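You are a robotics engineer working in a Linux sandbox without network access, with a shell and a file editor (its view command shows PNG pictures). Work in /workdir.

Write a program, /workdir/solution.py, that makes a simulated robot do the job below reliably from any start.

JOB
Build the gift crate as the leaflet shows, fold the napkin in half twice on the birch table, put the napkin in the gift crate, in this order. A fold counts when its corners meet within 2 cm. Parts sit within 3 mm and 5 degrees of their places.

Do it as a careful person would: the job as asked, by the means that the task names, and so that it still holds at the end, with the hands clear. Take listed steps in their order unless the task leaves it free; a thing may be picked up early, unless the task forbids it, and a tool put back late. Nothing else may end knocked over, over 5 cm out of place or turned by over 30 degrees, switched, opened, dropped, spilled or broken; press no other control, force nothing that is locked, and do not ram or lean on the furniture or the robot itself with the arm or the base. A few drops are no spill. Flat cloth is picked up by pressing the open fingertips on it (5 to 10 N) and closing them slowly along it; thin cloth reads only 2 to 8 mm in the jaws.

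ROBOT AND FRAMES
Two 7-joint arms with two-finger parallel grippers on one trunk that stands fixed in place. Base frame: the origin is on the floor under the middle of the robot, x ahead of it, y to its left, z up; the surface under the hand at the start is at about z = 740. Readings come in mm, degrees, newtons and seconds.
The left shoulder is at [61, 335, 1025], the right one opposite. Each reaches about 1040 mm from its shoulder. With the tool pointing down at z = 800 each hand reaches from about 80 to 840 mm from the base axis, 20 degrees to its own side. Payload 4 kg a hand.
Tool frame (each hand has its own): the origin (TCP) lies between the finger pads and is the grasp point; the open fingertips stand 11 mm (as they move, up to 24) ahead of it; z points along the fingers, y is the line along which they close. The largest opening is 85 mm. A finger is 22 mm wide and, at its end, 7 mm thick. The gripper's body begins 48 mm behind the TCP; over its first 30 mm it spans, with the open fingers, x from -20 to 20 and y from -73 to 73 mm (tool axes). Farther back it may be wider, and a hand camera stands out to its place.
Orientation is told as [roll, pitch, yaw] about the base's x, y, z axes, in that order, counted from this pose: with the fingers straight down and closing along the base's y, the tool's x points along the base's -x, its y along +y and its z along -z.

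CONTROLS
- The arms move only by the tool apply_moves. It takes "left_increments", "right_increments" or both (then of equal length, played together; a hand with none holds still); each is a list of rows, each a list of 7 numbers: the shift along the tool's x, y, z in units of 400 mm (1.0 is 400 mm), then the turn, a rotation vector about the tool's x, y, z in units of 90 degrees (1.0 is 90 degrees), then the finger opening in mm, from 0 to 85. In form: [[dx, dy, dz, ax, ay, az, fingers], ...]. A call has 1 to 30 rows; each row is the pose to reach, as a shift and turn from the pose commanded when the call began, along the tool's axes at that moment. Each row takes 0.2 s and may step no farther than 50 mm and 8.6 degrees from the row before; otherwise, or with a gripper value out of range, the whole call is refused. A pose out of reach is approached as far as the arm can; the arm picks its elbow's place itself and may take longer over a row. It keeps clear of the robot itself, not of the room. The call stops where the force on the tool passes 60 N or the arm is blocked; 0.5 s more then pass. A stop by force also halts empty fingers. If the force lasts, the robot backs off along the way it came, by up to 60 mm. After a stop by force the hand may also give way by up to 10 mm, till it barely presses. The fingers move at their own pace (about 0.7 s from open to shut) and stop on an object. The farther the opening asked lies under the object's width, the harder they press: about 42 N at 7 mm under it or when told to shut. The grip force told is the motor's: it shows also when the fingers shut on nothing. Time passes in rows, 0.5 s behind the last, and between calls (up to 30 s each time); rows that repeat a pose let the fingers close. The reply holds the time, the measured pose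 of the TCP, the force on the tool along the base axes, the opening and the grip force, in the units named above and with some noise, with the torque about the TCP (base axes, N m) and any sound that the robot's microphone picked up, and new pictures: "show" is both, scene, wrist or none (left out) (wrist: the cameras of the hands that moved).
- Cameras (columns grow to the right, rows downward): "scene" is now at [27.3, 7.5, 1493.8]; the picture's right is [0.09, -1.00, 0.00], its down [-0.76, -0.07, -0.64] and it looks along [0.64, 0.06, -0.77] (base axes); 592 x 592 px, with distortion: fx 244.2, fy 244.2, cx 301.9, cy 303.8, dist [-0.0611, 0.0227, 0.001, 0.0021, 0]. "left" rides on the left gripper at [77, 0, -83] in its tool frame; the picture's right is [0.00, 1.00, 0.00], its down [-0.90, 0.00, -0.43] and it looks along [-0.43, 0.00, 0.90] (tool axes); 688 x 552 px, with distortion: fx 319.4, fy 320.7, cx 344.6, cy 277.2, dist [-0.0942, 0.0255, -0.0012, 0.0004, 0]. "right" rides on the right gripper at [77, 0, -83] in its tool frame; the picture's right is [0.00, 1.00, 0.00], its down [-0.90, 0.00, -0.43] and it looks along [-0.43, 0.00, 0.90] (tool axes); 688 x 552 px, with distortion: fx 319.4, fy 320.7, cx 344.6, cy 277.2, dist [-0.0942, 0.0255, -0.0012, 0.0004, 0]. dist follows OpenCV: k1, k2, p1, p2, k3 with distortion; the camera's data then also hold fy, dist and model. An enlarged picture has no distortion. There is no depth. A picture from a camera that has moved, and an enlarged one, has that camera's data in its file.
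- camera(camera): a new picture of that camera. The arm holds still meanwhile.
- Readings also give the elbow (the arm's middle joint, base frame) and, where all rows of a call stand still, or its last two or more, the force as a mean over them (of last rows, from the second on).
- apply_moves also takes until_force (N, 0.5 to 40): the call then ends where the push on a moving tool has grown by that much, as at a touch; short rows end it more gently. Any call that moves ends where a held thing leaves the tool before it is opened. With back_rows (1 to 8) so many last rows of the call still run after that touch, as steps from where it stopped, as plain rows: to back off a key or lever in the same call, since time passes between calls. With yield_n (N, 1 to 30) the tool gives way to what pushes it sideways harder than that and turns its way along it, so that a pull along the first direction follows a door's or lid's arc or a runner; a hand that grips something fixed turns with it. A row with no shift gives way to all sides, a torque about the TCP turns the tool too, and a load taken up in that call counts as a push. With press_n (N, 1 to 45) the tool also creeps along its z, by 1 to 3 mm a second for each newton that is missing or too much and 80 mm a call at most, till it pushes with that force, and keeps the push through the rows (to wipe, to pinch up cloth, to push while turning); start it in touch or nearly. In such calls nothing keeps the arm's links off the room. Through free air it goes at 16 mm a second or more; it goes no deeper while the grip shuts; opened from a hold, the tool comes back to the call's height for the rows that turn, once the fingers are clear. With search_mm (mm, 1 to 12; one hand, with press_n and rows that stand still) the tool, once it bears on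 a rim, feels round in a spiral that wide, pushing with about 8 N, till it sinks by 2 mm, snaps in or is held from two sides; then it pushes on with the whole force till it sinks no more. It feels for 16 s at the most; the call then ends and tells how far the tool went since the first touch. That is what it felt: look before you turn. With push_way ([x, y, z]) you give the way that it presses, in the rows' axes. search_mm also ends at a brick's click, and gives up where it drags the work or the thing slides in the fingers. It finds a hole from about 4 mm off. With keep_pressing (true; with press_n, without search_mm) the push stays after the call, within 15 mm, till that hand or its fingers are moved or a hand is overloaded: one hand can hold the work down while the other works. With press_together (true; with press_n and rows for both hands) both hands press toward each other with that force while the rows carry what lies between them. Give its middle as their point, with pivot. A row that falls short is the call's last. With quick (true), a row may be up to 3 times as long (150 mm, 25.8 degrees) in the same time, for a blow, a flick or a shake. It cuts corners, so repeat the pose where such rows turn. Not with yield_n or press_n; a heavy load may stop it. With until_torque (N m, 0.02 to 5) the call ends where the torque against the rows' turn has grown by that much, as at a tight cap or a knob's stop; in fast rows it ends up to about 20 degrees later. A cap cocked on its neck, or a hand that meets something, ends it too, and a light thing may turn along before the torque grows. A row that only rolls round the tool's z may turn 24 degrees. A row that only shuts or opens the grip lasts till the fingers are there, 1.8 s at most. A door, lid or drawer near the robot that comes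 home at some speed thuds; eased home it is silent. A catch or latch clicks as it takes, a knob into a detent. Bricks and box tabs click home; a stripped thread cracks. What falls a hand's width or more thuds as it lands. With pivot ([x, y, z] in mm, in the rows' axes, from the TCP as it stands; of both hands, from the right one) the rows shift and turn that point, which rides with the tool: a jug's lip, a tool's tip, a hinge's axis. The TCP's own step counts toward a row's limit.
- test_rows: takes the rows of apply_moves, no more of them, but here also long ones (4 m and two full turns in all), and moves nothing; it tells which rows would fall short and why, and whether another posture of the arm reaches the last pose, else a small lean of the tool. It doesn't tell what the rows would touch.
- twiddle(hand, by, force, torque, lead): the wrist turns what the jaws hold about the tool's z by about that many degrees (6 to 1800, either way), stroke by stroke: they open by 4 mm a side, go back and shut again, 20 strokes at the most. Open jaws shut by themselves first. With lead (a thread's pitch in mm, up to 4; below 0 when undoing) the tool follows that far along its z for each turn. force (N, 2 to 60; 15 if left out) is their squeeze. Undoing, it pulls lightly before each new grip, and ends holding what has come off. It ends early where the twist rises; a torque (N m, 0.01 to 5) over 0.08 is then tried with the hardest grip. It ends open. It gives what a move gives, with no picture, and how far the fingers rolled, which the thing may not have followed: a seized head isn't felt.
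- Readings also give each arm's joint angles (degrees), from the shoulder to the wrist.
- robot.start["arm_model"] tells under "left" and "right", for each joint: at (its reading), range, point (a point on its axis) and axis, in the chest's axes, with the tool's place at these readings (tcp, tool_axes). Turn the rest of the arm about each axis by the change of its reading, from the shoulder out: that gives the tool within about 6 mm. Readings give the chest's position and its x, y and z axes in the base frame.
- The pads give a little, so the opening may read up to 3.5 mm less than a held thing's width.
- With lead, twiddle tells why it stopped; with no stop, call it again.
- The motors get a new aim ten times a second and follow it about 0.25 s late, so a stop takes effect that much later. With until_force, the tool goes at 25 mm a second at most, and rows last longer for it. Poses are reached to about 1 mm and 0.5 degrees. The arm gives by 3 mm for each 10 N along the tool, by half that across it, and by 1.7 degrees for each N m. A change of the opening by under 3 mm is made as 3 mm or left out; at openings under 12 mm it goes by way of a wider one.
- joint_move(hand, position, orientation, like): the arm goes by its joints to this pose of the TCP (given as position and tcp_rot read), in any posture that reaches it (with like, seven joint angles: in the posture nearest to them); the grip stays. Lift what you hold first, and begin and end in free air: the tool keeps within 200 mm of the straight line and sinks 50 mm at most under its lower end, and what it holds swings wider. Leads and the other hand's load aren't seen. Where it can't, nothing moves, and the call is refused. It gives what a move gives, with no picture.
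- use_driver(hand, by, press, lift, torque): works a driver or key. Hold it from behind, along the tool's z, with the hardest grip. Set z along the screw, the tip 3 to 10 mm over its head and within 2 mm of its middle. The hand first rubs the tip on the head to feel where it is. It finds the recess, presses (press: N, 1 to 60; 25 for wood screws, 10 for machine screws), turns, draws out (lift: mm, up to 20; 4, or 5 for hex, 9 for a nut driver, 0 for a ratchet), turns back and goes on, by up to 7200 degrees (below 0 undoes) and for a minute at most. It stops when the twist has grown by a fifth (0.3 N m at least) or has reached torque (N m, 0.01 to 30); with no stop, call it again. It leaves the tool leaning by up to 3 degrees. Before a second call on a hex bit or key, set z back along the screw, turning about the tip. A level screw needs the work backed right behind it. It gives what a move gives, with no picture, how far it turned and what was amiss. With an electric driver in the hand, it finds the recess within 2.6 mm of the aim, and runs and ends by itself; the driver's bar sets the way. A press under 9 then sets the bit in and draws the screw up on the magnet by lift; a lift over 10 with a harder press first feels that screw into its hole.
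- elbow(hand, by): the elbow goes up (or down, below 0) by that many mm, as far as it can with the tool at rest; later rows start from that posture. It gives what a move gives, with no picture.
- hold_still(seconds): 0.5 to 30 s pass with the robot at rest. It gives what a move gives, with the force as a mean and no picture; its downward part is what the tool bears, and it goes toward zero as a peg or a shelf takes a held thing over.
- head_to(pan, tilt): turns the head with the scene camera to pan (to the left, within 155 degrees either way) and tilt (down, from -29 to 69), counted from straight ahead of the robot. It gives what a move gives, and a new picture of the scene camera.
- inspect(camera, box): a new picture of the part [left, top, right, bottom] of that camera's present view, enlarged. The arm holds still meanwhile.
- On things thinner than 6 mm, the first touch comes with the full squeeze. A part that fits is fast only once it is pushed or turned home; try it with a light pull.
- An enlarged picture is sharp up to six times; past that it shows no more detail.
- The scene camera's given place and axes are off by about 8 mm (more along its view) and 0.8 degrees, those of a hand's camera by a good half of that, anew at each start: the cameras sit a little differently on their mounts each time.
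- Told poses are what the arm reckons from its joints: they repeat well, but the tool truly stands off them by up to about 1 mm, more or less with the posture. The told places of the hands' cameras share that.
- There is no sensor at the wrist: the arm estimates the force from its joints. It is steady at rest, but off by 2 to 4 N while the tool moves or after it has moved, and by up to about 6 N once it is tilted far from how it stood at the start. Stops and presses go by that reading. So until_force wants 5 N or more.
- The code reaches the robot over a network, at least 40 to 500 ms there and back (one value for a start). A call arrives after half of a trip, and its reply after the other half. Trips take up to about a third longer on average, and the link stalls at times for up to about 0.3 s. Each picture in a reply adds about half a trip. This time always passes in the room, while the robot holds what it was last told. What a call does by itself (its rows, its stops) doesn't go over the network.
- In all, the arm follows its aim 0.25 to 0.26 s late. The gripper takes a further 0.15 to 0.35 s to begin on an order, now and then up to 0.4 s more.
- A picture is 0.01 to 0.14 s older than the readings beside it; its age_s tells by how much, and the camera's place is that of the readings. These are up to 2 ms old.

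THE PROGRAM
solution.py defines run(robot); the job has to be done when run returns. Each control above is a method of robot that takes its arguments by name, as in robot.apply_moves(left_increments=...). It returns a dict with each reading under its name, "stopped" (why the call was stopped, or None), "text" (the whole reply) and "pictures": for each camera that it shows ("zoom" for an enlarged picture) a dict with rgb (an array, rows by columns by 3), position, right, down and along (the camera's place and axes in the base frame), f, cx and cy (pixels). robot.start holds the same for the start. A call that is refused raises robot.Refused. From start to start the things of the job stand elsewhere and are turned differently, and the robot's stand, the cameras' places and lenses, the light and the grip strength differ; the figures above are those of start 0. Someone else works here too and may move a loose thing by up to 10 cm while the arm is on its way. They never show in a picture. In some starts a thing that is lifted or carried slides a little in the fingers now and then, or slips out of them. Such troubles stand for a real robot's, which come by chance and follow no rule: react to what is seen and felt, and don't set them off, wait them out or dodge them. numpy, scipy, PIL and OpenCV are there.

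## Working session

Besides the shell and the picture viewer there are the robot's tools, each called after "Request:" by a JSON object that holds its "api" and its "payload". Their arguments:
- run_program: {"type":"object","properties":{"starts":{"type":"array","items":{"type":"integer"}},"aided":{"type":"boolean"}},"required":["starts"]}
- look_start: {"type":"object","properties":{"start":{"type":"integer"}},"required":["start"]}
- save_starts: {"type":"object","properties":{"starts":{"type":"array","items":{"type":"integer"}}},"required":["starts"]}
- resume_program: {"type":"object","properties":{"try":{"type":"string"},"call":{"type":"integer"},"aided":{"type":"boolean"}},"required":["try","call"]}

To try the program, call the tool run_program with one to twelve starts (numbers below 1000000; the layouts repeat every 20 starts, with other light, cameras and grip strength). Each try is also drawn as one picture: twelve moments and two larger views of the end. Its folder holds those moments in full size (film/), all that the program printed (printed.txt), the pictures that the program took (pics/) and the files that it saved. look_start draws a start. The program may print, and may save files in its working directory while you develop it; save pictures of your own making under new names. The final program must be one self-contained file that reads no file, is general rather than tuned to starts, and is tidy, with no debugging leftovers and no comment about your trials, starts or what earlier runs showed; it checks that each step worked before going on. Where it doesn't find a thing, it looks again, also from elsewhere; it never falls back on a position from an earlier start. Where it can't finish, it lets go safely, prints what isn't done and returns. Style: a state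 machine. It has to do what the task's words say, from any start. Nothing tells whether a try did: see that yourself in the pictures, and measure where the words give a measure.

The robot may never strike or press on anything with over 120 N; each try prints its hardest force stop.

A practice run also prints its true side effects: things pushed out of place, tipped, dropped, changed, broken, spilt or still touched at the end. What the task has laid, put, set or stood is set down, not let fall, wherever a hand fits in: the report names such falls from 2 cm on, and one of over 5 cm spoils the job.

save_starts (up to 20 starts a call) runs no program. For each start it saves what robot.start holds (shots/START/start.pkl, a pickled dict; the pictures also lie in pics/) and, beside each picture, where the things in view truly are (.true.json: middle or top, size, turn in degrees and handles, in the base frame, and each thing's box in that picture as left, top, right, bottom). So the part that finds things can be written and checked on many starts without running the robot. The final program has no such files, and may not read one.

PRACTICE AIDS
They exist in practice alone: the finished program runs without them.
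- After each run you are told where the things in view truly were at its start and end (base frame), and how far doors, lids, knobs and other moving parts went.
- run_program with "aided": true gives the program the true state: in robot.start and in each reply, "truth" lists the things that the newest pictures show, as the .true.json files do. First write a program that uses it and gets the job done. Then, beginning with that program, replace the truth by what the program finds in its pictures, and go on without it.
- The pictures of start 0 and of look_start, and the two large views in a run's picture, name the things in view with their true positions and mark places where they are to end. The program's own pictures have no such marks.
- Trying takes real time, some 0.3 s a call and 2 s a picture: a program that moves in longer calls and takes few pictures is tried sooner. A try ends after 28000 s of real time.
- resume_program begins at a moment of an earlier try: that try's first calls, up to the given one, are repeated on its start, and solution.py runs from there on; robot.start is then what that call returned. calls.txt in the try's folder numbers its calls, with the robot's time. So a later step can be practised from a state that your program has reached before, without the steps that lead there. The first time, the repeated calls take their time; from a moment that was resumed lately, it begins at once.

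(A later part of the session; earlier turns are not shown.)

```bash
cd /workdir && cat src/a_core.py
```

```text
"""Builds the gift crate, folds the napkin twice on the table and lays it in the crate.

Lengths are in mm and angles in degrees, in the base frame unless said otherwise.
"""
import collections
import itertools

import cv2
import numpy as np
from scipy import ndimage, optimize, stats
from scipy.spatial.transform import Rotation

UP = np.array([0.0, 0.0, 1.0])
TOOL_DOWN = np.diag([-1.0, 1.0, -1.0])
BIRCH_TINTS = np.array([0.13, -0.26])


class Trouble(Exception):
    """The job cannot be carried on."""


class Interrupted(Exception):
    """A move through free air was stopped: the hand met something or lost what it held."""


# ---------------------------------------------------------------- geometry

def unit(v):
    v = np.asarray(v, float)
    return v / np.linalg.norm(v, axis=-1, keepdims=True)


def dist(a, b):
    return float(np.linalg.norm(np.asarray(a, float) - np.asarray(b, float)))


def heading(yaw):
    return np.array([np.cos(np.radians(yaw)), np.sin(np.radians(yaw)), 0.0])


def yaw_of(v):
    return float(np.degrees(np.arctan2(v[1], v[0])))


def nearest_turn(angle, to, period=360.0):
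    """The angle, give or take whole periods, that lies nearest to another."""
    return to + (angle - to + period / 2) % period - period / 2


def at_height(p, z):
    return np.array([p[0], p[1], z], float)


def turn(axis, angle):
    return Rotation.from_rotvec(unit(axis) * angle, degrees=True).as_matrix()


def tool_axes(yaw, lean=0.0):
    """Fingers down and turned by yaw; a lean above 0 tips the hand toward its camera's side."""
    return turn(UP, yaw) @ turn([0, 1, 0], -lean) @ TOOL_DOWN


def fingertip_reach(opening):
    """How far the fingertips stand ahead of the TCP."""
    return float(np.interp(opening, [0, 14, 26, 40, 60, 85], [24.0, 24.4, 23.9, 22.4, 18.8, 11.0]))


# ---------------------------------------------------------------- pictures

class View:
    """A picture with its camera, set right by the mount's error (shift, rotation vector) and the colour cast."""

    def __init__(self, picture, mount=np.zeros(6), cast=np.zeros(2)):
        self.picture, self.cast = picture, cast
        self.rgb = np.asarray(picture["rgb"])
        self.height, self.width = self.rgb.shape[:2]
        self.set_mount(mount)
        self.focal = np.array([picture["f"], picture.get("fy", picture["f"])], float)
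        self.centre = np.array([picture["cx"], picture["cy"]], float) - 0.5
        self.distortion = np.array(picture.get("dist", np.zeros(5)), float)
        self.smooth = cv2.GaussianBlur(self.rgb.astype(np.float32), (0, 0), 0.8)

    def set_mount(self, mount):
        told = np.column_stack([self.picture[k] for k in ("right", "down", "along")])
        self.position = np.asarray(self.picture["position"], float) + told @ mount[:3]
        self.axes = told @ Rotation.from_rotvec(mount[3:], degrees=True).as_matrix()

    def _distort(self, x, y):
        k1, k2, p1, p2, k3 = self.distortion
        r2 = x * x + y * y
        gain = 1 + r2 * (k1 + r2 * (k2 + r2 * k3))
        return (x * gain + 2 * p1 * x * y + p2 * (r2 + 2 * x * x),
                y * gain + p1 * (r2 + 2 * y * y) + 2 * p2 * x * y)

    def project(self, points):
        local = (np.asarray(points, float) - self.position) @ self.axes
        depth = np.maximum(local[..., 2], 1.0)
        x, y = self._distort(np.clip(local[..., 0] / depth, -9, 9), np.clip(local[..., 1] / depth, -9, 9))
        return np.stack([x, y], -1) * self.focal + self.centre

    def ray(self, pixels):
        seen = (np.asarray(pixels, float) - self.centre) / self.focal
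        ideal = seen.copy()
        for _ in range(12):
            ideal += seen - np.stack(self._distort(ideal[..., 0], ideal[..., 1]), -1)
        return unit(np.concatenate([ideal, np.ones_like(ideal[..., :1])], -1) @ self.axes.T)

    def on_level(self, pixels, z):
        rays = self.ray(pixels)
        return self.position + rays * ((z - self.position[2]) / rays[..., 2:])

    def shows(self, points, margin=2):
        px = self.project(points)
        return ((px[..., 0] >= margin) & (px[..., 0] < self.width - margin)
                & (px[..., 1] >= margin) & (px[..., 1] < self.height - margin))

    def mm_per_pixel(self, point):
        return dist(point, self.position) / self.focal[0]

    def colours(self, points):
        return sample(self.smooth, self.project(points))

    def tints(self, points):
        """Red and blue against green, as log ratios: shade hardly changes them."""
        colours = self.colours(points)
        red, green, blue = np.moveaxis(np.log(colours + 8.0), -1, 0)
        cut_off = 0.12 * ramp(colours[..., 0], 235, 252) * ramp(red - green, 0.1, 0.25)
        return red - green + cut_off - self.cast[0], blue - green - self.cast[1]

    def outline_fit(self, points, tangents, shifts, faint):
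        """How well (up to 1) a model outline lies on the picture's edges, for each shift in pixels.

        faint is the relative step in colour per pixel that counts as half an edge.
        """
        pixels = self.project(points)
        along = unit(self.project(points + 0.1 * tangents) - pixels)
        at = pixels + shifts[..., None, :]
        level = np.linalg.norm(sample(self.smooth, at), axis=-1) + 20
        edge, clutter = (np.linalg.norm(sample(self.smooth, at + d / 2) - sample(self.smooth, at - d / 2), axis=-1)
                         for d in (along[:, ::-1] * [1, -1], along))
        return ((edge - clutter) / (edge + clutter + faint * level)).mean(-1)


def square_of_shifts(span, step):
    steps = np.arange(-span, span + step / 2, step)
    return np.stack(np.meshgrid(steps, steps, indexing="ij"), -1)


def sample(image, pixels):
    shape = pixels.shape[:-1]
    flat = pixels.astype(np.float32).reshape(-1, 2)
    flat = np.pad(flat, ((0, -len(flat) % 1024), (0, 0))).reshape(-1, 1024, 2)
    found = cv2.remap(image, flat, None, cv2.INTER_LINEAR, borderMode=cv2.BORDER_REPLICATE)
    return found.reshape(-1, *image.shape[2:])[:int(np.prod(shape))].reshape(*shape, *image.shape[2:])


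def ramp(values, zero, one):
    return np.clip((values - zero) / (one - zero), 0, 1)


class Grid:
    """A level raster in space: rows run along x, columns along y."""

    def __init__(self, low, high, z, step):
        self.low, self.z, self.step = np.array(low[:2], float), z, step
        x, y = np.meshgrid(np.arange(low[0], high[0], step), np.arange(low[1], high[1], step), indexing="ij")
        self.points = np.stack([x, y, np.full_like(x, z, dtype=float)], -1)
        self.shape = x.shape

    def point(self, cells):
        xy = self.low + np.asarray(cells, float) * self.step
        return np.concatenate([xy, np.full_like(xy[..., :1], self.z)], -1)

    def cell(self, points):
        return (np.asarray(points, float)[..., :2] - self.low) / self.step

    def read(self, image, points):
        return ndimage.map_coordinates(image, np.moveaxis(self.cell(points), -1, 0), order=1)


def colour_cast(view, bare):
    """The tints that a camera gives to white, judged by the table round a bare spot."""
    return view.cast + np.median(view.tints(Grid(bare - 75, bare + 75, bare[2], 5).points), (1, 2)) - BIRCH_TINTS


def peak(scores):
    """Place of the highest score in a 2D array, between its cells."""
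    best = np.array(np.unravel_index(np.argmax(scores), scores.shape))
    place = best.astype(float)
    for axis, step in enumerate(np.eye(2, dtype=int)):
        if 0 < best[axis] < scores.shape[axis] - 1:
            a, b, c = (scores[tuple(best + k * step)] for k in (-1, 0, 1))
            place[axis] += 0.5 * (a - c) / min(a - 2 * b + c, -1e-9)
    return place


# ---------------------------------------------------------------- arms

class Hand:
    """One arm with its gripper and camera. A pose is a pair: the TCP's position and the tool's axes."""

    def __init__(self, robot, side):
        self.robot, self.side = robot, side
        self.sign = 1 if side == "left" else -1
        self.shoulder = np.array(robot.start["arm_model"][side]["point"][1]) + robot.start["chest position"]
        self.mount, self.cast = np.zeros(6), np.zeros(2)
        self.note(robot.start)
        self.opening = min(self.width, 85.0)

    def note(self, reply):
        self.position = np.array(reply[self.side + "_position"], float)
        self.axes = Rotation.from_euler("xyz", reply[self.side + "_tcp_rot"], degrees=True).as_matrix() @ TOOL_DOWN
        self.width = reply[self.side + "_grip_width"]
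        self.joints = reply[self.side + "_joint angles"]
        self.stopped = reply["stopped"]
        self.reply = reply

    @property
    def pose(self):
        return self.position, self.axes

    @property
    def tip(self):
        return self.position + self.axes[:, 2] * fingertip_reach(self.opening)

    def wrist_yaw(self, axes):
        """Yaw, counted within the range that this arm's wrist turns through."""
        return nearest_turn(yaw_of(axes[:, 1]) - 90, 140 * self.sign)

    def reaches(self, position, axes):
        wrist = position - 309.5 * axes[:, 2]
        bend = self.sign * (self.wrist_yaw(axes) - yaw_of(wrist - self.shoulder))
        return 256 < dist(wrist, self.shoulder) < 720 and 5 < bend < 325

    def within_reach(self, point, axes, ahead=24.0):
        """The pose with this point so far ahead of the TCP, leaning and turned as far as the arm needs it."""
        bend = self.sign * (self.wrist_yaw(axes) - yaw_of(point - self.shoulder))
        axes = turn(UP, self.sign * (np.clip(bend, 8, 322) - bend)) @ axes
        hinge = np.cross(UP, self.shoulder - point)
        for lean in sorted(np.arange(-55, 56), key=abs):
            leaning = turn(hinge, lean) @ axes
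            if 265 < dist(point - (309.5 + ahead) * leaning[:, 2], self.shoulder) < 712:
                return point - ahead * leaning[:, 2], leaning
        raise Trouble("a place is out of reach")

    def passable(self, position, axes):
        """The pose, raised if the arm cannot fold so far, and drawn in if it cannot stretch so far."""
        wrist = position - 309.5 * axes[:, 2] - self.shoulder
        out = np.linalg.norm(wrist[:2])
        if np.linalg.norm(wrist) < 255:
            position = position + UP * (np.sqrt(255 ** 2 - out ** 2) - wrist[2])
        elif np.linalg.norm(wrist) > 722:
            position = position - unit(at_height(wrist, 0)) * (out - np.sqrt(722 ** 2 - wrist[2] ** 2))
        return position, axes

    def way(self, start, end):
        """The straight way between two poses, as a function of its share, and the angle turned on it."""
        spin = self.wrist_yaw(end[1]) - self.wrist_yaw(start[1])
        rest = Rotation.from_matrix(start[1].T @ turn(UP, -spin) @ end[1]).as_rotvec(degrees=True)

        def pose_at(share):
            return (start[0] + (end[0] - start[0]) * share,
                    turn(UP, spin * share) @ start[1] @ Rotation.from_rotvec(rest * share, degrees=True).as_matrix())

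        return pose_at, abs(spin) + np.linalg.norm(rest)

    def path(self, stops, step=40.0, swing=8.0):
        """Poses along straight ways from here through the stops; the wrist turns as its range allows."""
        poses = [self.pose]
        for stop in stops:
            pose_at, angle = self.way(poses[-1], stop)
            count = int(np.ceil(max(dist(stop[0], poses[-1][0]) / step, angle / swing) - 1e-3))
            poses += [pose_at(share) for share in np.linspace(0, 1, count + 1)[1:]]
        return poses[1:] or poses

    def row(self, pose):
        shift = self.axes.T @ (pose[0] - self.position) / 400
        spin = Rotation.from_matrix(self.axes.T @ pose[1]).as_rotvec(degrees=True) / 90
        return [float(v) for v in (*shift, *spin, self.opening)]

    def command(self, poses, **options):
        self.note(self.robot.apply_moves(**{self.side + "_increments": [self.row(pose) for pose in poses]}, **options))

    def go(self, *stops, opening=None, step=40.0):
        """Through free air by way of the stops."""
        if opening is not None:
            self.opening = opening
        poses = [self.passable(*pose) for pose in self.path(stops, step)]
        while poses:
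            chunk, poses = poses[:14], poses[14:]
            self.command(self.path(chunk, 49.0, 8.5)[:30])
            if self.stopped:
                raise Interrupted(self.stopped)
            if dist(self.position, chunk[-1][0]) > 12 or dist(self.axes, chunk[-1][1]) > 0.15:
                raise Interrupted("the arm fell short")

    def feel(self, position, axes, force=6.0, step=2.5):
        """Slowly toward a pose, until the hand meets something. Tells whether it did."""
        self.command(self.path([(position, axes)], max(step, dist(position, self.position) / 30)), until_force=force)
        return bool(self.stopped)

    def settle(self, position, axes):
        """Small corrections until the pose is met closely."""
        for _ in range(4):
            off = np.degrees(Rotation.from_matrix(self.axes.T @ axes).magnitude())
            if dist(self.position[:2], position[:2]) + 1.8 * off < 0.7 and abs(self.position[2] - position[2]) < 1.5:
                break
            self.go((position, axes))

    def rise(self, z, step=40.0):
        if self.position[2] < z - 3:
            self.go((at_height(self.position, z), self.axes), step=step)

    def grip(self, opening):
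        self.opening = opening
        self.command([self.pose] * 3)

    def take_posture(self, position, yaw):
        """Goes to a pose with the elbow up and out, and the wrist's range centred as planned."""
        bearing = yaw_of(position - self.shoulder) * self.sign
        like = [-bearing - 20, 25, -30, 95, 15, 62, float(np.clip(165 + bearing - self.sign * yaw, -170, 170))]
        self.note(self.robot.joint_move(hand=self.side, position=[float(v) for v in position],
                                        orientation=[0.0, 0.0, float(nearest_turn(yaw, 0))], like=like))

    def look(self):
        return View(_seen(self.robot.camera(camera=self.side))["pictures"][self.side], self.mount, self.cast)

    def look_closer(self, view, points, margin):
        """An enlarged picture round the points, with a margin in pixels."""
        pixels, size = view.project(points), np.array([view.width, view.height], float)
        low, high = pixels.min(0) - margin, pixels.max(0) + margin
        half = size / 2 * np.clip(((high - low) / size).max(), 1 / 6, 1)
        middle = np.clip((low + high) / 2, half, size - half)
        box = [int(round(v)) for v in (*(middle - half), *(middle + half))]
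        return View(self.robot.inspect(camera=self.side, box=box)["pictures"]["zoom"], self.mount, self.cast)


def command_all(poses, **options):
    """Plays the poses of one or both hands, given by hand, in one call."""
    robot = next(iter(poses)).robot
    reply = robot.apply_moves(**{hand.side + "_increments": [hand.row(pose) for pose in own]
                                 for hand, own in poses.items()}, **options)
    for hand in poses:
        hand.note(reply)
    return reply["stopped"]


def go_together(hands, stops, step):
    """Moves the hands in step; each stop holds a pose for each of them."""
    stops = list(stops)
    while stops:
        poses, last = {hand: [] for hand in hands}, [hand.pose for hand in hands]
        while stops:
            ways = [hand.way(start, end) for hand, start, end in zip(hands, last, stops[0])]
            count = int(np.ceil(max(max(dist(start[0], end[0]) / step, angle / 7, 0.1)
                                    for start, end, (_, angle) in zip(last, stops[0], ways))))
            shares = np.linspace(0, 1, count + 1)[1:31 - len(poses[hands[0]])]
            for hand, (pose_at, _) in zip(hands, ways):
                poses[hand] += [pose_at(share) for share in shares]
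            if len(shares) < count:
                break
            last = stops.pop(0)
        if command_all(poses):
            raise Interrupted(hands[0].stopped)
        if any(dist(hand.position, poses[hand][-1][0]) > 12 for hand in hands):
            raise Interrupted("an arm fell short")
```

```bash
cd /workdir && cat src/d_cloth.py
```

```text
# ---------------------------------------------------------------- seeing the napkin

FIELD, STRIPE = 32.5, 7.5       # the check has 8 by 8 yellow fields and white stripes; two stripes are hems
HALF_SIDE = 152.0               # of the napkin as it lies on the table
TRAY_SIZE, TRAY_HEIGHT = np.array([170.0, 200.0]), 16.0


def yellow(view, points):
    """How surely (0 to 1) the points show the napkin's yellow fields."""
    red, blue = view.tints(points)
    return ramp(blue, -0.38, -0.6) * ramp(red, 0.55, 0.45) * view.shows(points)


def table_edge(view, inside, outward, length):
    """How far outward from a point on the table its edge lies: the sharpest drop in brightness."""
    steps = np.arange(0, length, 1.0)
    points = inside + steps[:, None, None] * outward + np.arange(-70, 70, 4.0)[:, None] * np.cross(UP, outward)
    green = view.colours(points)[..., 1]
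    drops = np.median((green[:-6] - green[6:]) * view.shows(points[6:]), 1)
    return float(steps[np.argmax(ndimage.gaussian_filter1d(drops, 1.5))] + 3)


class Tray:
    def __init__(self, middle, yaw):
        self.middle, self.yaw = np.array(middle, float), float(yaw)

    def gap_to(self, points):
        """From the rim outward; below 0 inside."""
        beyond = abs((np.asarray(points) - self.middle) @ turn(UP, self.yaw))[..., :2] - TRAY_SIZE / 2
        return np.linalg.norm(np.maximum(beyond, 0), axis=-1) + np.minimum(beyond.max(-1), 0)


def find_tray(view, about, reach):
    """The tray, full or empty, by its rim against the wood, and the fit (up to 1)."""
    grid = Grid(about - reach - 150, about + reach + 150, about[2], 1.5)
    blue = view.tints(grid.points)[1]
    wood = ramp(blue, -0.06, -0.16) * ramp(blue, -0.62, -0.5) * view.shows(grid.points)
    other = (1 - wood) * view.shows(grid.points)
    shares = np.linspace(-0.8, 0.8, 14)[:, None]
    near = np.linalg.norm(grid.points - about, axis=-1) <= reach
    best = (-1.0, None)
    for yaw in np.arange(-45, 45, 1.5):
        outward = np.repeat([heading(yaw + side)[:2] for side in range(0, 360, 90)], len(shares), 0)
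        rim = (outward @ turn(UP, yaw)[:2, :2] + np.tile(shares, (4, 1)) * (outward @ turn(UP, yaw - 90)[:2, :2]))
        rim = rim * TRAY_SIZE / 2 @ turn(UP, -yaw)[:2, :2]
        fits = near * (slid_mean(other, (rim - 2.5 * outward) / grid.step)
                       + slid_mean(wood, (rim + 3.5 * outward) / grid.step) - 1)
        if fits.max() > best[0]:
            best = (float(fits.max()), Tray(grid.point(peak(fits)), yaw))
    return best[1], best[0]


class Cloth:
    """The napkin in a picture, taken to lie level. The outline runs round its yellow fields."""

    def __init__(self, view, grid, allowed):
        self.view, self.grid = view, grid
        self.yellow = yellow(view, grid.points) * allowed
        fields = ndimage.binary_opening(self.yellow > 0.5, iterations=2).astype(np.uint8)
        disc = cv2.getStructuringElement(cv2.MORPH_ELLIPSE, (int(24 / grid.step) | 1,) * 2)
        joined = cv2.morphologyEx(fields, cv2.MORPH_CLOSE, disc, borderValue=0)
        contours = cv2.findContours(joined, cv2.RETR_EXTERNAL, cv2.CHAIN_APPROX_NONE)[0]
        contour = max(contours, key=cv2.contourArea, default=np.zeros((1, 1, 2), np.int32))
        self.mask = cv2.fillPoly(np.zeros_like(fields), [contour], 1) > 0
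        self.depth = (ndimage.distance_transform_edt(self.mask) - ndimage.distance_transform_edt(~self.mask)) * grid.step
        self.area = self.mask.sum() * grid.step ** 2
        self.middle = grid.points[self.mask].mean(0)
        self.yaw = self.weave()
        self.ahead, self.aside = heading(self.yaw), heading(self.yaw + 90)
        _, _, boxes, middles = cv2.connectedComponentsWithStats(fields * self.mask, connectivity=4)
        sizes = boxes[:, cv2.CC_STAT_AREA] * (grid.step / FIELD) ** 2
        self.fields = self.lattice(grid.point(middles[(sizes > 0.5) & (sizes < 1.3), ::-1]))
        self.count = int(np.isfinite(self.fields[..., 0]).sum())

    def weave(self):
        """The yaw, within 45 degrees of 0, along which the stripes run."""
        along_x, along_y = np.gradient(ndimage.gaussian_filter(self.yellow, 2 / self.grid.step))
        slopes = (along_x + 1j * along_y)[self.mask]
        return float(np.degrees(np.angle((slopes ** 4 / (abs(slopes) ** 2 + 1e-9)).sum())) / 4)

    def lattice(self, middles):
        """The fields' middles in rows (away from the robot) and columns (to its left); NaN where none fits in."""
        best = {}
        for first in np.argsort(np.linalg.norm(middles - self.middle, axis=1))[:6]:
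            found, queue = {(0, 0): first}, [(0, 0)]
            for row, column in queue:
                for more_rows, more_columns in ((1, 0), (-1, 0), (0, 1), (0, -1)):
                    cell = (row + more_rows, column + more_columns)
                    expected = middles[found[row, column]] + 38 * (more_rows * self.ahead + more_columns * self.aside)
                    gaps = np.linalg.norm(middles - expected, axis=1)
                    if cell not in found and gaps.min() < 11 and gaps.argmin() not in found.values():
                        found[cell] = gaps.argmin()
                        queue.append(cell)
            best = max(best, found, key=len)
        fields = np.full((41, 41, 3), np.nan)
        for (row, column), k in best.items():
            fields[row + 20, column + 20] = middles[k]
        seen = np.isfinite(fields[..., 0])
        return fields[seen.sum(1) >= 3][:, seen.sum(0) >= 2]

    def farthest(self, yaw, inset, least_x=0.0):
        """Of the points that lie so far inside the outline, the farthest in a direction."""
        points = self.grid.points[self.depth >= min(inset, self.depth.max())]
        points = points[points[:, 0] >= min(least_x, points[:, 0].max())]
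        return points[np.argmax(points @ heading(yaw))]

    def profile(self, image, point, way, steps, half_width):
        """An image's values along a strip, row by row."""
        aside = np.linspace(-half_width, half_width, 9)[:, None, None] * np.cross(UP, way)
        return self.grid.read(image.astype(np.float32), point + aside + steps[:, None] * way)

    def border(self, point, outward, half_width=14.0):
        """Where the outline lies, seen from a point in the given direction."""
        steps = np.arange(-60, 340, 0.5)
        inside = self.profile(self.mask, point, outward, steps, half_width) > 0.5
        return point + outward * np.percentile(np.where(inside, steps, steps[0]).max(1), 65)

    def size(self, way):
        return dist(self.border(self.middle, way, 40), self.border(self.middle, -way, 40))

    def stripe(self, point, across, reach=19.0):
        """The middle of the white stripe that lies nearest to a point, across the given direction."""
        steps = np.arange(-reach - 6, reach + 6, 0.5)
        white = 1 - np.median(self.profile(self.yellow, point, across, steps, 11), 0)
        rough = steps[np.argmax(ndimage.gaussian_filter1d(white, 5) * (abs(steps) <= reach))]
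        return point + across * np.average(steps, weights=white * (abs(steps - rough) < 7) + 1e-9)

    def to_hem(self, way):
        """Of a direction and its opposite, the one in which the napkin ends with a white stripe."""
        def whiteness(outward):
            starts = self.middle + np.linspace(-0.3, 0.3, 9)[:, None] * np.cross(UP, way) * self.size(np.cross(UP, way))
            edges = np.array([self.border(start, outward, 5) for start in starts])
            return np.median(self.view.tints(edges + outward * 5)[1] - self.view.tints(edges + outward * 14)[1])

        dbg('hem', way, whiteness(way), whiteness(-way))
        return max((way, -way), key=whiteness)

    def still_shows_in(self, view):
        """Whether the napkin lies where it did, as far as another picture shows."""
        points, depth = self.grid.points[::3, ::3], self.depth[::3, ::3]
        brightness, blue = view.colours(points)[..., 0], view.tints(points)[1]
        clear = view.shows(points) & (unit(view.position - points)[..., 2] > 0.6) & (depth > -50)
        clear &= brightness > 0.45 * np.percentile(np.append(brightness[clear], 0), 90)
        wood = np.percentile(np.append(blue[clear & (depth < -14)], -0.2), 70)
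        bare = ndimage.binary_opening(clear & (blue > wood - 0.07), np.ones((6, 6))) & (depth > 10)
        stray = ndimage.binary_opening(clear & (yellow(view, points) > 0.5), np.ones((3, 3))) & (depth < -14)
        dbg('still', bare.sum(), stray.sum())
        return bare.sum() + stray.sum() < 25
```

```bash
cd /workdir && cat src/f_build.py; cat dev/sub.py dev/mk dev/full dev/rs dev/cs; ls dev
```

```text
# ---------------------------------------------------------------- building the crate

SLAT_OPENING = 26.0     # the open fingers fit between two slats in a row
GRIP_DEPTH = 7.5        # how far the fingertips reach down a slat's sides
GRIP_OFFSET = 18.0      # from the slat's middle toward the camera, which then sees a hole
LEAST_GRIP = 5.0        # the jaws read at least this much with a slat between them
CARRY_HEIGHT = 112.0    # of the TCP over the table: a held slat passes over the pegs

# Where the right hand looks for things from, as (x, y, height over the table); the first two mostly show all.
STATIONS = [(450, -380, 320), (430, -100, 320), (380, -560, 320), (620, -430, 330), (330, -200, 320), (420, 120, 320)]


def planned_hold(colour, offset, lean):
    """A slat in the tool's frame, gripped off its middle and with the hand leaning along it."""
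    along, down = turn([0, 1, 0], lean)[:, [0, 2]].T
    middle = fingertip_reach(SLAT_WIDTH) * UP + down * (11 * abs(along[2]) - GRIP_DEPTH) - along * offset
    return Slat(colour, [middle + along * HOLE_SPAN / 2 * end for end in (-1, 1)])


def pose_for(slat, hold):
    """The tool's pose at which a slat held that way lies at the given place."""
    axes = slat.axes() @ hold.axes(-UP).T
    return slat.middle - axes @ hold.middle, axes


def raised(pose, by):
    return pose[0] + UP * by, pose[1]


class Builder:
    """The states that build the crate with the right hand. Each returns the state that follows."""

    def __init__(self, work, then):
        self.work, self.hand, self.then = work, work.right, then
        self.step = 0           # slats in place
        self.loose = []         # slats seen lying about
        self.strays = []        # those of them that have come to lie where none was before
        self.blocked = []       # points beside which the fingers did not get down
        self.slat = self.hold = self.grasp = self.opening = self.place = None
        self.misses = 0

    @property
    def colour(self):
        return LEAFLET[self.step][0]

    def built(self):
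        return [self.work.crate.place_of(step) for step in range(self.step)]

    def travel(self, pose, opening=None):
        balls = HAND_BALLS
        if self.hold:
            balls = np.vstack([balls, np.column_stack([np.linspace(*self.hold.holes, 7), np.full(7, 16.0)])])
        self.work.travel(self.hand, pose, self.work.table_z + CARRY_HEIGHT, opening, balls)

    def look_from(self, station):
        x, y, height = station
        self.travel((np.array([x, y, self.work.table_z + height], float), tool_axes(-90)), 85)
        return self.hand.look()

    def note_slats(self, view):
        """Adds the slats in a view to those known; of two sightings the more complete one is kept."""
        grid = Grid((150, -750), (900, 350), self.work.table_z + 15, 2.5)
        for slat in find_slats(view, grid, self.built()):
            twins = [other for other in self.loose if slat.matches(other)]
            if not twins or dist(*slat.holes) > dist(*twins[0].holes) + 8:
                self.loose = [k for k in self.loose if k not in twins] + [slat]

    def get_to_know(self):
        """Finds the slats, sets the hand's camera right by their holes, and finds the leaflet."""
        work, views = self.work, []
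        self.loose = []
        self.hand.cast = colour_cast(self.look_from(STATIONS[-1]), np.array([410, 205, work.table_z]))
        for station in STATIONS:
            views.append(self.look_from(station))
            self.note_slats(views[-1])
            if len(views) >= 2 and len(self.loose) >= 6:
                stand, fit = find_stand(views, work.table_z)
                if fit > 0.5:
                    break
        else:
            raise Trouble("the slats or the leaflet were not found")
        work.stand = stand
        middle = np.median([slat.middle for slat in self.loose], 0)
        for yaw, lean, shift in ((-90, 20, (20, 40, 125)), (-130, -22, (30, 0, 175)), (-180, 0, (0, 0, 145)),
                                 (-20, 0, (0, 0, 165)), (-90, 0, (20, 20, 145))):
            self.travel((middle + shift, tool_axes(yaw, lean)))
            views.append(self.hand.look())
        mount, holes = calibrate(views[-5:], self.loose)
        dbg('mount', mount, len(holes), np.median(holes[:, 2]), 'stand', work.stand.corner, fit, self.hand.cast)
        if len(holes) < 8:
            return self.get_to_know
        self.hand.mount = mount
        work.table_z = float(np.median(holes[:, 2])) - SLAT_HEIGHT - BOARD_HEIGHT
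        self.loose = []
        for view in views[:-5]:
            view.set_mount(mount)
            self.note_slats(view)
        work.stand, _ = find_stand(views[:-5], work.table_z)
        work.locate_crate(self.hand, 0, -90, views[1:2])
        return self.choose_slat

    def survey(self):
        """Looks for the loose slats anew."""
        before, self.loose, self.blocked = self.loose, [], []
        for station in STATIONS:
            self.note_slats(self.look_from(station))
            if len(self.loose) >= len(LEAFLET) - self.step and any(k.colour == self.colour for k in self.loose):
                break
        if not any(slat.colour == self.colour for slat in self.loose):
            raise Trouble(f"no loose {self.colour} slat was found")
        self.strays = [slat for slat in self.loose if not any(slat.matches(other) for other in before)]
        return self.choose_slat

    def best_grasp(self, slat, room=None):
        """The cheapest way to take a slat, as (cost, slat with its second hole on the camera's side, hold).

        room tells how far the nearest other thing lies from the fingers' middle, for a slat and a place along it.
        """
        best = (np.inf, None, None)
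        for way, offset, lean in itertools.product((slat, slat.reversed()),
                                                   (GRIP_OFFSET, 32, 0, -35, 60, -70, 85, -90, 110, -110),
                                                   (0, 12, -12, 20, -20, 28, -28, -36)):
            hold = planned_hold(slat.colour, offset, lean)
            position, axes = pose_for(way, hold)
            cost = abs(offset - GRIP_OFFSET) / 40 + abs(lean) / 10 + 4 * (not self.fit_to_place(hold))
            cost += abs(self.hand.wrist_yaw(axes) + 110) / 200
            cost += sum(8 * max(0.0, 1 - dist(way.points(offset)[:2], spot[:2]) / 130) for spot in self.blocked)
            tried = any(dist(way.points(offset)[:2], spot[:2]) < 25 for spot in self.blocked)
            if tried or cost >= best[0] or not self.hand.reaches(position, axes):
                continue
            cost += max(0.0, 14 - self.work.stand.gap_to_hand(position, axes)) * 1.5
            if self.work.crate.covers(position + axes @ [77, 0, -83], 35) and lean > 12:
                cost += 6
            if room:
                cost += np.interp(room(way, offset), [0, 18, 23], [30, 2, 0])
            if cost < best[0]:
                best = (cost, way, hold)
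        return best

    @staticmethod
    def fit_to_place(hold):
        """Whether a slat held this way can be measured and threaded onto the pegs."""
        return 5 < -hold.middle[0] < 55 and abs(hold.along[2]) < 0.16 and hold.middle[2] < 26

    def choose_slat(self):
        """Chooses the easiest slat of the colour that the leaflet asks for next. Strays go first: they lie on top."""
        fitting = [slat for slat in self.loose if slat.colour == self.colour]
        fitting = [slat for slat in fitting if slat in self.strays] or fitting
        if not fitting:
            return self.survey
        middle = np.median([slat.middle for slat in self.loose], 0)
        plans = [(self.best_grasp(slat), slat) for slat in fitting]
        (cost, way, _), chosen = min(plans, key=lambda plan: plan[0][0] + dist(plan[1].middle, middle) / 200)
        if way is None:
            raise Trouble("a slat lies out of reach")
        self.loose.remove(chosen)
        self.slat = way
        return self.inspect_slat

    def look_at_slat(self, aside, height):
        """A picture from above the slat, as low as the arm and the leaflet allow, and the slat in it."""
        axes = tool_axes(yaw_of(self.slat.along) + 180)
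        shifts = np.array([1, -1, 0.5, -0.5, 0]) * aside * np.sign(self.slat.axes()[0, 1] + 1e-6)
        for distance, shift in itertools.product(height + np.arange(0, 200, 20), shifts):
            pose = self.hand.within_reach(self.slat.points(0.0, shift), axes, distance)
            if self.work.stand.gap_to_hand(*pose) > 18:
                break
        self.travel(pose, 80)
        view = self.hand.look()
        grid = Grid(self.slat.middle - 190, self.slat.middle + 190, self.slat.middle[2], 1.5)
        near = [slat for slat in find_slats(view, grid, self.built(), [self.colour])
                if self.slat.gap_to(slat.holes).mean() < 20]
        seen = min(near, key=lambda slat: self.slat.gap_to(slat.holes).mean(), default=None)
        if seen and dist(seen.middle, self.slat.middle) > 10:
            self.slat, self.blocked = seen if seen.along @ self.slat.along > 0 else seen.reversed(), []
        return view, seen

    def inspect_slat(self):
        """Measures the chosen slat from two sides and plans the grasp."""
        tries = self.work.visits["inspect_slat"]
        sightings = [self.look_at_slat(55 * (-1) ** tries, 145), self.look_at_slat(0, 100 + 10 * tries)]
        slat = all(rough for _, rough in sightings) and measure_slat(sightings)
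        if not slat:
            dbg('not measured', [r and r.holes for _, r in sightings])
            return self.search_round_slat if any(rough for _, rough in sightings) else self.survey
        return self.plan_grasp(slat, [sightings[1][0]])

    def search_round(self, point):
        """Looks at a place from four sides, for a slat that lies askew or on its edge."""
        views = []
        for yaw, roll in ((-90, -25), (-90, 25), (-180, 25), (-180, -25)):
            for share in (1, 0.5, 0, -0.5):
                pose = self.hand.within_reach(point, turn(heading(yaw), roll * share) @ tool_axes(yaw), 220)
                if self.work.stand.gap_to_hand(*pose) > 25:
                    break
            self.travel(pose, 85)
            views.append(self.hand.look())
        grid = Grid(point - 210, point + 210, self.work.table_z, 2.5)
        slat = find_stray_slat(views, grid, self.colour, self.built() + self.loose)
        dbg('stray', slat and slat.holes.ravel(), ts(self.work.robot, slat))
        if slat and dist(slat.middle[:2], point[:2]) > 130:
            self.slat = slat
            return self.inspect_slat
        return self.plan_grasp(slat, views) if slat else self.survey

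    def search_round_slat(self):
        return self.search_round(self.slat.middle)

    def search_crate(self):
        return self.search_round(self.work.crate.middle + UP * 20)

    def plan_grasp(self, slat, views):
        """Chooses where to grip a slat, and how wide to open, by the room beside it."""
        crate = self.work.crate
        grid = Grid(slat.middle - 150, slat.middle + 150, slat.middle[2], 1.0)
        taken = np.min([np.maximum(paint(view, grid.points, "purple"), paint(view, grid.points, "orange"))
                        for view in views], 0) > 0.5
        taken &= slat.middle[2] < self.work.table_z + BOARD_HEIGHT + SLAT_HEIGHT * 1.5
        taken = ndimage.binary_opening(taken & (slat.gap_to(grid.points) > 2.5) & ~crate.covers(grid.points, 10),
                                       iterations=2)
        for wall in self.built():
            taken |= (wall.gap_to(grid.points) == 0) & (wall.middle[2] > slat.middle[2] - SLAT_HEIGHT / 2)
        for peg in crate.pegs():
            taken |= np.linalg.norm((grid.points - peg)[..., :2], axis=-1) < 8
        taken[0, 0] = True
        gaps = ndimage.distance_transform_edt(~taken)

        def room(way, offset):
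            return grid.read(gaps, way.points(offset + np.array([-4.0, 4.0]))).min()

        cost, self.slat, self.grasp = self.best_grasp(slat, room)
        if self.slat is None:
            raise Trouble("a slat lies out of reach")
        if cost > 20 or len(self.blocked) >= 3:
            return self.draw_slat_out
        self.opening = float(np.clip(2 * room(self.slat, -self.grasp.middle @ self.grasp.along) - 19, 19, SLAT_OPENING))
        dbg('slat', self.colour, self.slat.holes.ravel(), 'cost', cost, 'hold', self.grasp.middle, self.grasp.along, self.opening)
        return self.take_slat

    def draw_slat_out(self):
        """With the shut fingertips on a slat that is hemmed in, slides it away from the crate till its end is free."""
        hand, slat = self.hand, self.best_grasp(self.slat)[1] or self.slat
        shift = slat.along * np.sign(slat.along @ (slat.middle - self.work.crate.middle)) * 55
        axes = tool_axes(yaw_of(slat.along) + 180)
        start = hand.within_reach(slat.middle, axes)
        self.travel(raised(start, 15), 0)
        hand.feel(*raised(start, -6), 5)
        hand.command(hand.path([(hand.position + shift, hand.axes)], 5), press_n=4)
        hand.go(raised(hand.pose, 45), step=20)
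        self.slat, self.blocked = Slat(slat.colour, slat.holes + shift), []
        return self.inspect_slat

    def take_slat(self):
        hand, pose = self.hand, pose_for(self.slat, self.grasp)
        self.travel(raised(pose, 45), self.opening)
        hand.go(raised(pose, 16), step=20)
        hand.settle(*raised(pose, 16))
        hand.feel(*pose)
        dbg('down', pose[0], st(hand))
        if hand.position[2] > pose[0][2] + 3.5:
            self.blocked.append(hand.position + hand.axes[:, 2] * fingertip_reach(SLAT_OPENING))
            hand.go(raised(pose, 45))
            return self.inspect_slat
        hand.grip(0)
        dbg('grip', st(hand))
        if not LEAST_GRIP < hand.width < SLAT_WIDTH + 2.5:
            hand.grip(self.opening)
            hand.go(raised(pose, 45))
            return self.check_slat
        self.hold, self.blocked = self.grasp, []
        hand.go(raised(pose, 25), step=12)
        return self.carry_on()

    @property
    def on_edge(self):
        """Whether the held slat is gripped by its faces, as when it lay on its edge."""
        return self.hand.width < (SLAT_WIDTH + SLAT_HEIGHT) / 2

    def carry_on(self):
        return self.aim_slat if self.fit_to_place(self.hold) and not self.on_edge else self.regrip_slat

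    def check_hold(self, view):
        """Measures how the slat lies in the fingers. Tells whether it is fit to be threaded."""
        if self.hand.width < LEAST_GRIP:
            raise Interrupted("the slat has left the fingers")
        self.hold, whole = see_held_slat(view, self.hand.pose, self.hold) or (self.hold, False)
        dbg('held', self.hold.middle, self.hold.along * 100, whole)
        return whole and self.fit_to_place(self.hold)

    def regrip_slat(self):
        """Sets the slat down left of the crate, to take it again in the usual way. One on its edge is tipped over."""
        work, hand, on_edge = self.work, self.hand, self.on_edge
        if abs(self.hold.along[2]) < 0.16 and not on_edge:
            self.check_hold(hand.look())
        middle = np.array([work.stand.corner[0] - 215, work.crate.middle[1] + 225, work.table_z + SLAT_HEIGHT])
        ways = [Slat(self.colour, middle + np.outer([-1, 1], heading(yaw)) * HOLE_SPAN / 2) for yaw in (0, 180)]
        ways = [way for way in ways if hand.reaches(*pose_for(way, self.hold))
                and work.stand.gap_to_hand(*pose_for(way, self.hold)) > 14]
        if not ways:
            raise Trouble("there is no place to set a slat down")
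        self.slat = min(ways, key=lambda way: abs(hand.wrist_yaw(pose_for(way, self.hold)[1]) - hand.wrist_yaw(hand.axes)))
        position, axes = pose = pose_for(self.slat, self.hold)
        self.travel(raised(pose, 55))
        hand.go(raised(pose, 30), step=20)
        hand.feel(*raised(pose, -4))
        dbg('set down', pose[0], st(hand))
        hand.grip(SLAT_OPENING)
        self.hold = None
        if on_edge:
            hand.go(*((position + [0, aside, up], axes) for aside, up in ((0, 9), (7, 9), (26, 16))), step=2)
        hand.go(raised(hand.pose, 45), step=20)
        return self.inspect_slat

    def aim_slat(self):
        """Measures the slat and the pegs in one picture, from over the crate's middle."""
        work, hand = self.work, self.hand
        side = work.crate.place_of(self.step)
        way = min((side, side.reversed()), key=lambda way: abs(hand.wrist_yaw(pose_for(way, self.hold)[1]) + 135))
        over_middle = Slat(self.colour, way.holes - way.middle + at_height(work.crate.middle, work.table_z + 98))
        position, axes = pose_for(over_middle, planned_hold(self.colour, 0, 0))
        self.travel((position + axes[:, 0] * GRIP_OFFSET, axes))
        view = hand.look()
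        if not self.check_hold(view):
            return self.regrip_slat
        near = [k for k, peg in enumerate(work.crate.pegs()) if (peg - work.crate.middle) @ way.along > 0]
        if not work.measure_crate(hand, view, work.crate, self.step, 4, near):
            work.locate_crate(hand, self.step, hand.wrist_yaw(hand.axes))
            if dist(work.crate.place_of(self.step).holes, side.holes) > 6:
                return self.aim_slat
        self.place = work.crate.place_of(self.step)
        if self.place.along @ way.along < 0:
            self.place = self.place.reversed()
        return self.thread_slat

    def thread_slat(self):
        """Lowers the slat until the pegs' tips stand in its holes, and checks that they do."""
        hand, crate = self.hand, self.work.crate
        position, axes = pose_for(self.place, self.hold)
        if self.misses > 1:
            position = position + heading(110 * self.misses) * 1.5
        on_tips = crate.middle[2] + PEG_HEIGHT + SLAT_HEIGHT - self.place.middle[2]
        above = raised((position, axes), on_tips + 6)
        hand.go((at_height(position, max(hand.position[2], above[0][2])), axes), above, step=25)
        hand.settle(*above)
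        dbg('hover', hand.position - above[0], np.degrees(Rotation.from_matrix(axes @ hand.axes.T).as_rotvec()))
        before = self.hold
        hand.feel(*raised((position, axes), on_tips - 11))
        dbg('thread', hand.position - position, on_tips, st(hand))
        view = hand.look()
        fit_to_go_on = self.check_hold(view)
        height = hand.position[2] - position[2]
        peg = at_height(self.place.holes[1], crate.middle[2])
        in_hole = peg_in_hole(view, peg, self.place.middle[2] + height)
        dbg('in hole', in_hole)
        if fit_to_go_on and height < on_tips - 6 and abs(self.hold.along[2] - before.along[2]) < 0.045 and in_hole > 0.1:
            return self.seat_slat
        self.misses += 1
        hand.go(raised((position, axes), on_tips + 25), step=10)
        return self.aim_slat

    def seat_slat(self):
        """Lowers the slat along the pegs until it rests, and lets go."""
        hand = self.hand
        seat = at_height(hand.position, pose_for(self.place, self.hold)[0][2])
        for _ in range(3):
            hand.feel(seat - UP * 2, hand.axes, 7, 3.5)
            dbg('seat', hand.position - seat, st(hand))
            if hand.position[2] < seat[2] + 2.5:
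                break
        hand.grip(SLAT_OPENING)
        self.hold = None
        hand.go(raised(hand.pose, 20), step=10)
        return self.check_slat

    def check_slat(self):
        """Looks at the crate from above: every slat so far has to sit in its place."""
        work = self.work
        yaw = nearest_turn(yaw_of(work.crate.place_of(self.step).along), -135, 180)
        view = work.locate_crate(self.hand, self.step + 1, yaw)
        if not slat_sits(view, work.crate.place_of(self.step)):
            dbg('does not sit')
            return self.search_crate
        self.step, self.misses = self.step + 1, 0
        work.note_progress(f"{self.step} of {len(LEAFLET)} slats are in place")
        return self.choose_slat if self.step < len(LEAFLET) else self.then

    def recover(self):
        """After a stopped move: carries on with the slat if it is still held, else looks where it has gone."""
        self.work.reset_arm(self.hand)
        if self.hold and self.hand.width > LEAST_GRIP:
            return self.carry_on()
        self.hold = None
        return self.check_slat if self.work.crate else self.get_to_know
def sub(path, old, new):
    s=open(path).read(); assert s.count(old)==1,(path,old,s.count(old)); open(path,'w').write(s.replace(old,new))
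def between(path, a, b, new):
    s=open(path).read(); i=s.index(a); j=s.index(b,i) if b else len(s); assert s.count(a)==1,a; open(path,'w').write(s[:i]+new+s[j:])
A,B,C,D,Fb,G,Z=['src/'+n+'.py' for n in 'a_core b_slats c_crate d_cloth f_build g_fold z_run'.split()]
# usage: mk eN [run to restore from]
cd /workdir; cat src/*.py dev/util.py dev/$1.py > solution.py
if [ -n "$2" ]; then python3 - $2 >> solution.py <<'F'
import sys
exec(open('dev/off.py').read())
out={}
for r in sys.argv[1].split(','):
    s=run_start(r); c=tcrate(s); k=tstand(s); L=open(f'runs/{r}/log.txt').read()
    e=re.search(r'edges (.*)',L); t=re.search(r'\ntray \[(.*?)\] (\S+)',L)
    out[r]=dict(mountR=run_mount(r).tolist(),castR=[float(x) for x in re.findall(r'\[([^\]]*)\]',[l for l in L.split('\n') if l.startswith('mount [')][0])[-1].split()] if '\nmount [' in '\n'+L else [0.05,-0.1],crate=(c.middle.tolist(),c.yaw),stand=(k.corner.tolist(),yaw_of(k.axes[:,0])),mount=logvec(r,'mount L').tolist() if 'mount L' in L else None,cast=logvec(r,'cast').tolist() if e else None,
      edges=[float(x) for x in e.group(1).split()] if e else None,tray=([float(x) for x in t.group(1).split()],float(t.group(2))) if t else None)
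print('SAVED=',list(out.values()))
F
fi
python3 -c "import solution"
# usage: full "ORDER=..; VARS=.." ; full program, module constants overridden by layout
cd /workdir; (cat dev/layouts.py; cat <<'F'
_run=run
def run(robot):
    c=thing(robot.start,'gift crate') or thing(robot.camera(camera='scene'),'gift crate')
    k=min(LAYOUTS,key=lambda s:dist(LAYOUTS[s]['crate'][0][:2],c['centre'][:2]))
    V=VARS[(ORDER.index(k) if k in ORDER else 0)%len(VARS)]; globals().update(V); dbg('VAR',k,V)
    _run(robot)
F
echo "$1") > dev/evar.py; bash dev/mk evar
# usage: rs eN runs "assignments"
cd /workdir; (cat dev/layouts.py dev/lib38.py $(ls dev/lib5*.py) dev/$1.py; echo "$3") > dev/evar.py; bash dev/mk evar $2
# compact cloth summary: cs run#
cd /workdir; python3 dev/uv.py $1 QUARTER survey $2 | awk '/^start/{printf "\n%s %s", substr($0,6,4), substr($0,index($0,"{"),60); last=""; next} {sub(/^ +/,""); gsub(/ \| /,"|"); if ($1=="sur") {if ($2=="half") last=$3" "$4; next}; if ($1=="plo" && $3=="half") {if ($2!="undone") printf "\n    H%s(%s)", $2,last;} else if ($1=="plo") {if ($2!="undone") printf "\n    Q%s %s", $2, $3} else if ($1=="pat") printf "  p %s %s", $2,$3; else if ($1=="QUA") printf "  F %s", $2; else if ($1=="END") printf "  E %s %s", $2,$3; else if ($1!="IN") printf " [%s]", substr($0,1,70)}'; echo
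at
bare.py
base.py
bs
cs
e1.py
e10.py
e11.py
e12.py
e13.py
e14.py
e15.py
e16.py
e17.py
e18.py
e19.py
e2.py
e20.py
e21.py
e22.py
e23.py
e24.py
e25.py
e26.py
e27.py
e28.py
e29.py
e3.py
e30.py
e31.py
e32.py
e33.py
e34.py
e34a.py
e35a.py
e36a.py
e37a.py
e38a.py
e4.py
e40a.py
e41.py
e42.py
e43.py
e44.py
e45.py
e46.py
e47.py
e48.py
e49.py
e5.py
e50.py
e51.py
e52.py
e53.py
e54.py
e55.py
e56.py
e57.py
e58.py
e59.py
e6.py
e60.py
e61.py
e62.py
e63.py
e64.py
e65.py
e66.py
e7.py
e8.py
e9.py
evar.py
fold
full
held.pkl
ik.py
lastpics.py
layouts.py
lg
lib26.py
lib28.py
lib30.py
lib31.py
lib34.py
lib38.py
lib40.py
lib51.py
lib53.py
lib54.py
lib55.py
lib56.py
lib57.py
m.py
mark
mk
mkv.sh
mounts.pkl
nap.py
none.py
o2.py
odd.sh
off.py
old
ortho.py
ov.py
plan_all.py
rl
rs
s2
see
sh
sheet.py
sub.py
t1.py
t10.py
t11.py
t12.py
t13.py
t14.py
t15.py
t16.py
t17.py
t18.py
t19.py
t2.py
t20.py
t21.py
t3.py
t4.py
t5.py
t6.py
t7.py
t8.py
t9.py
util.py
uv.py
var
```

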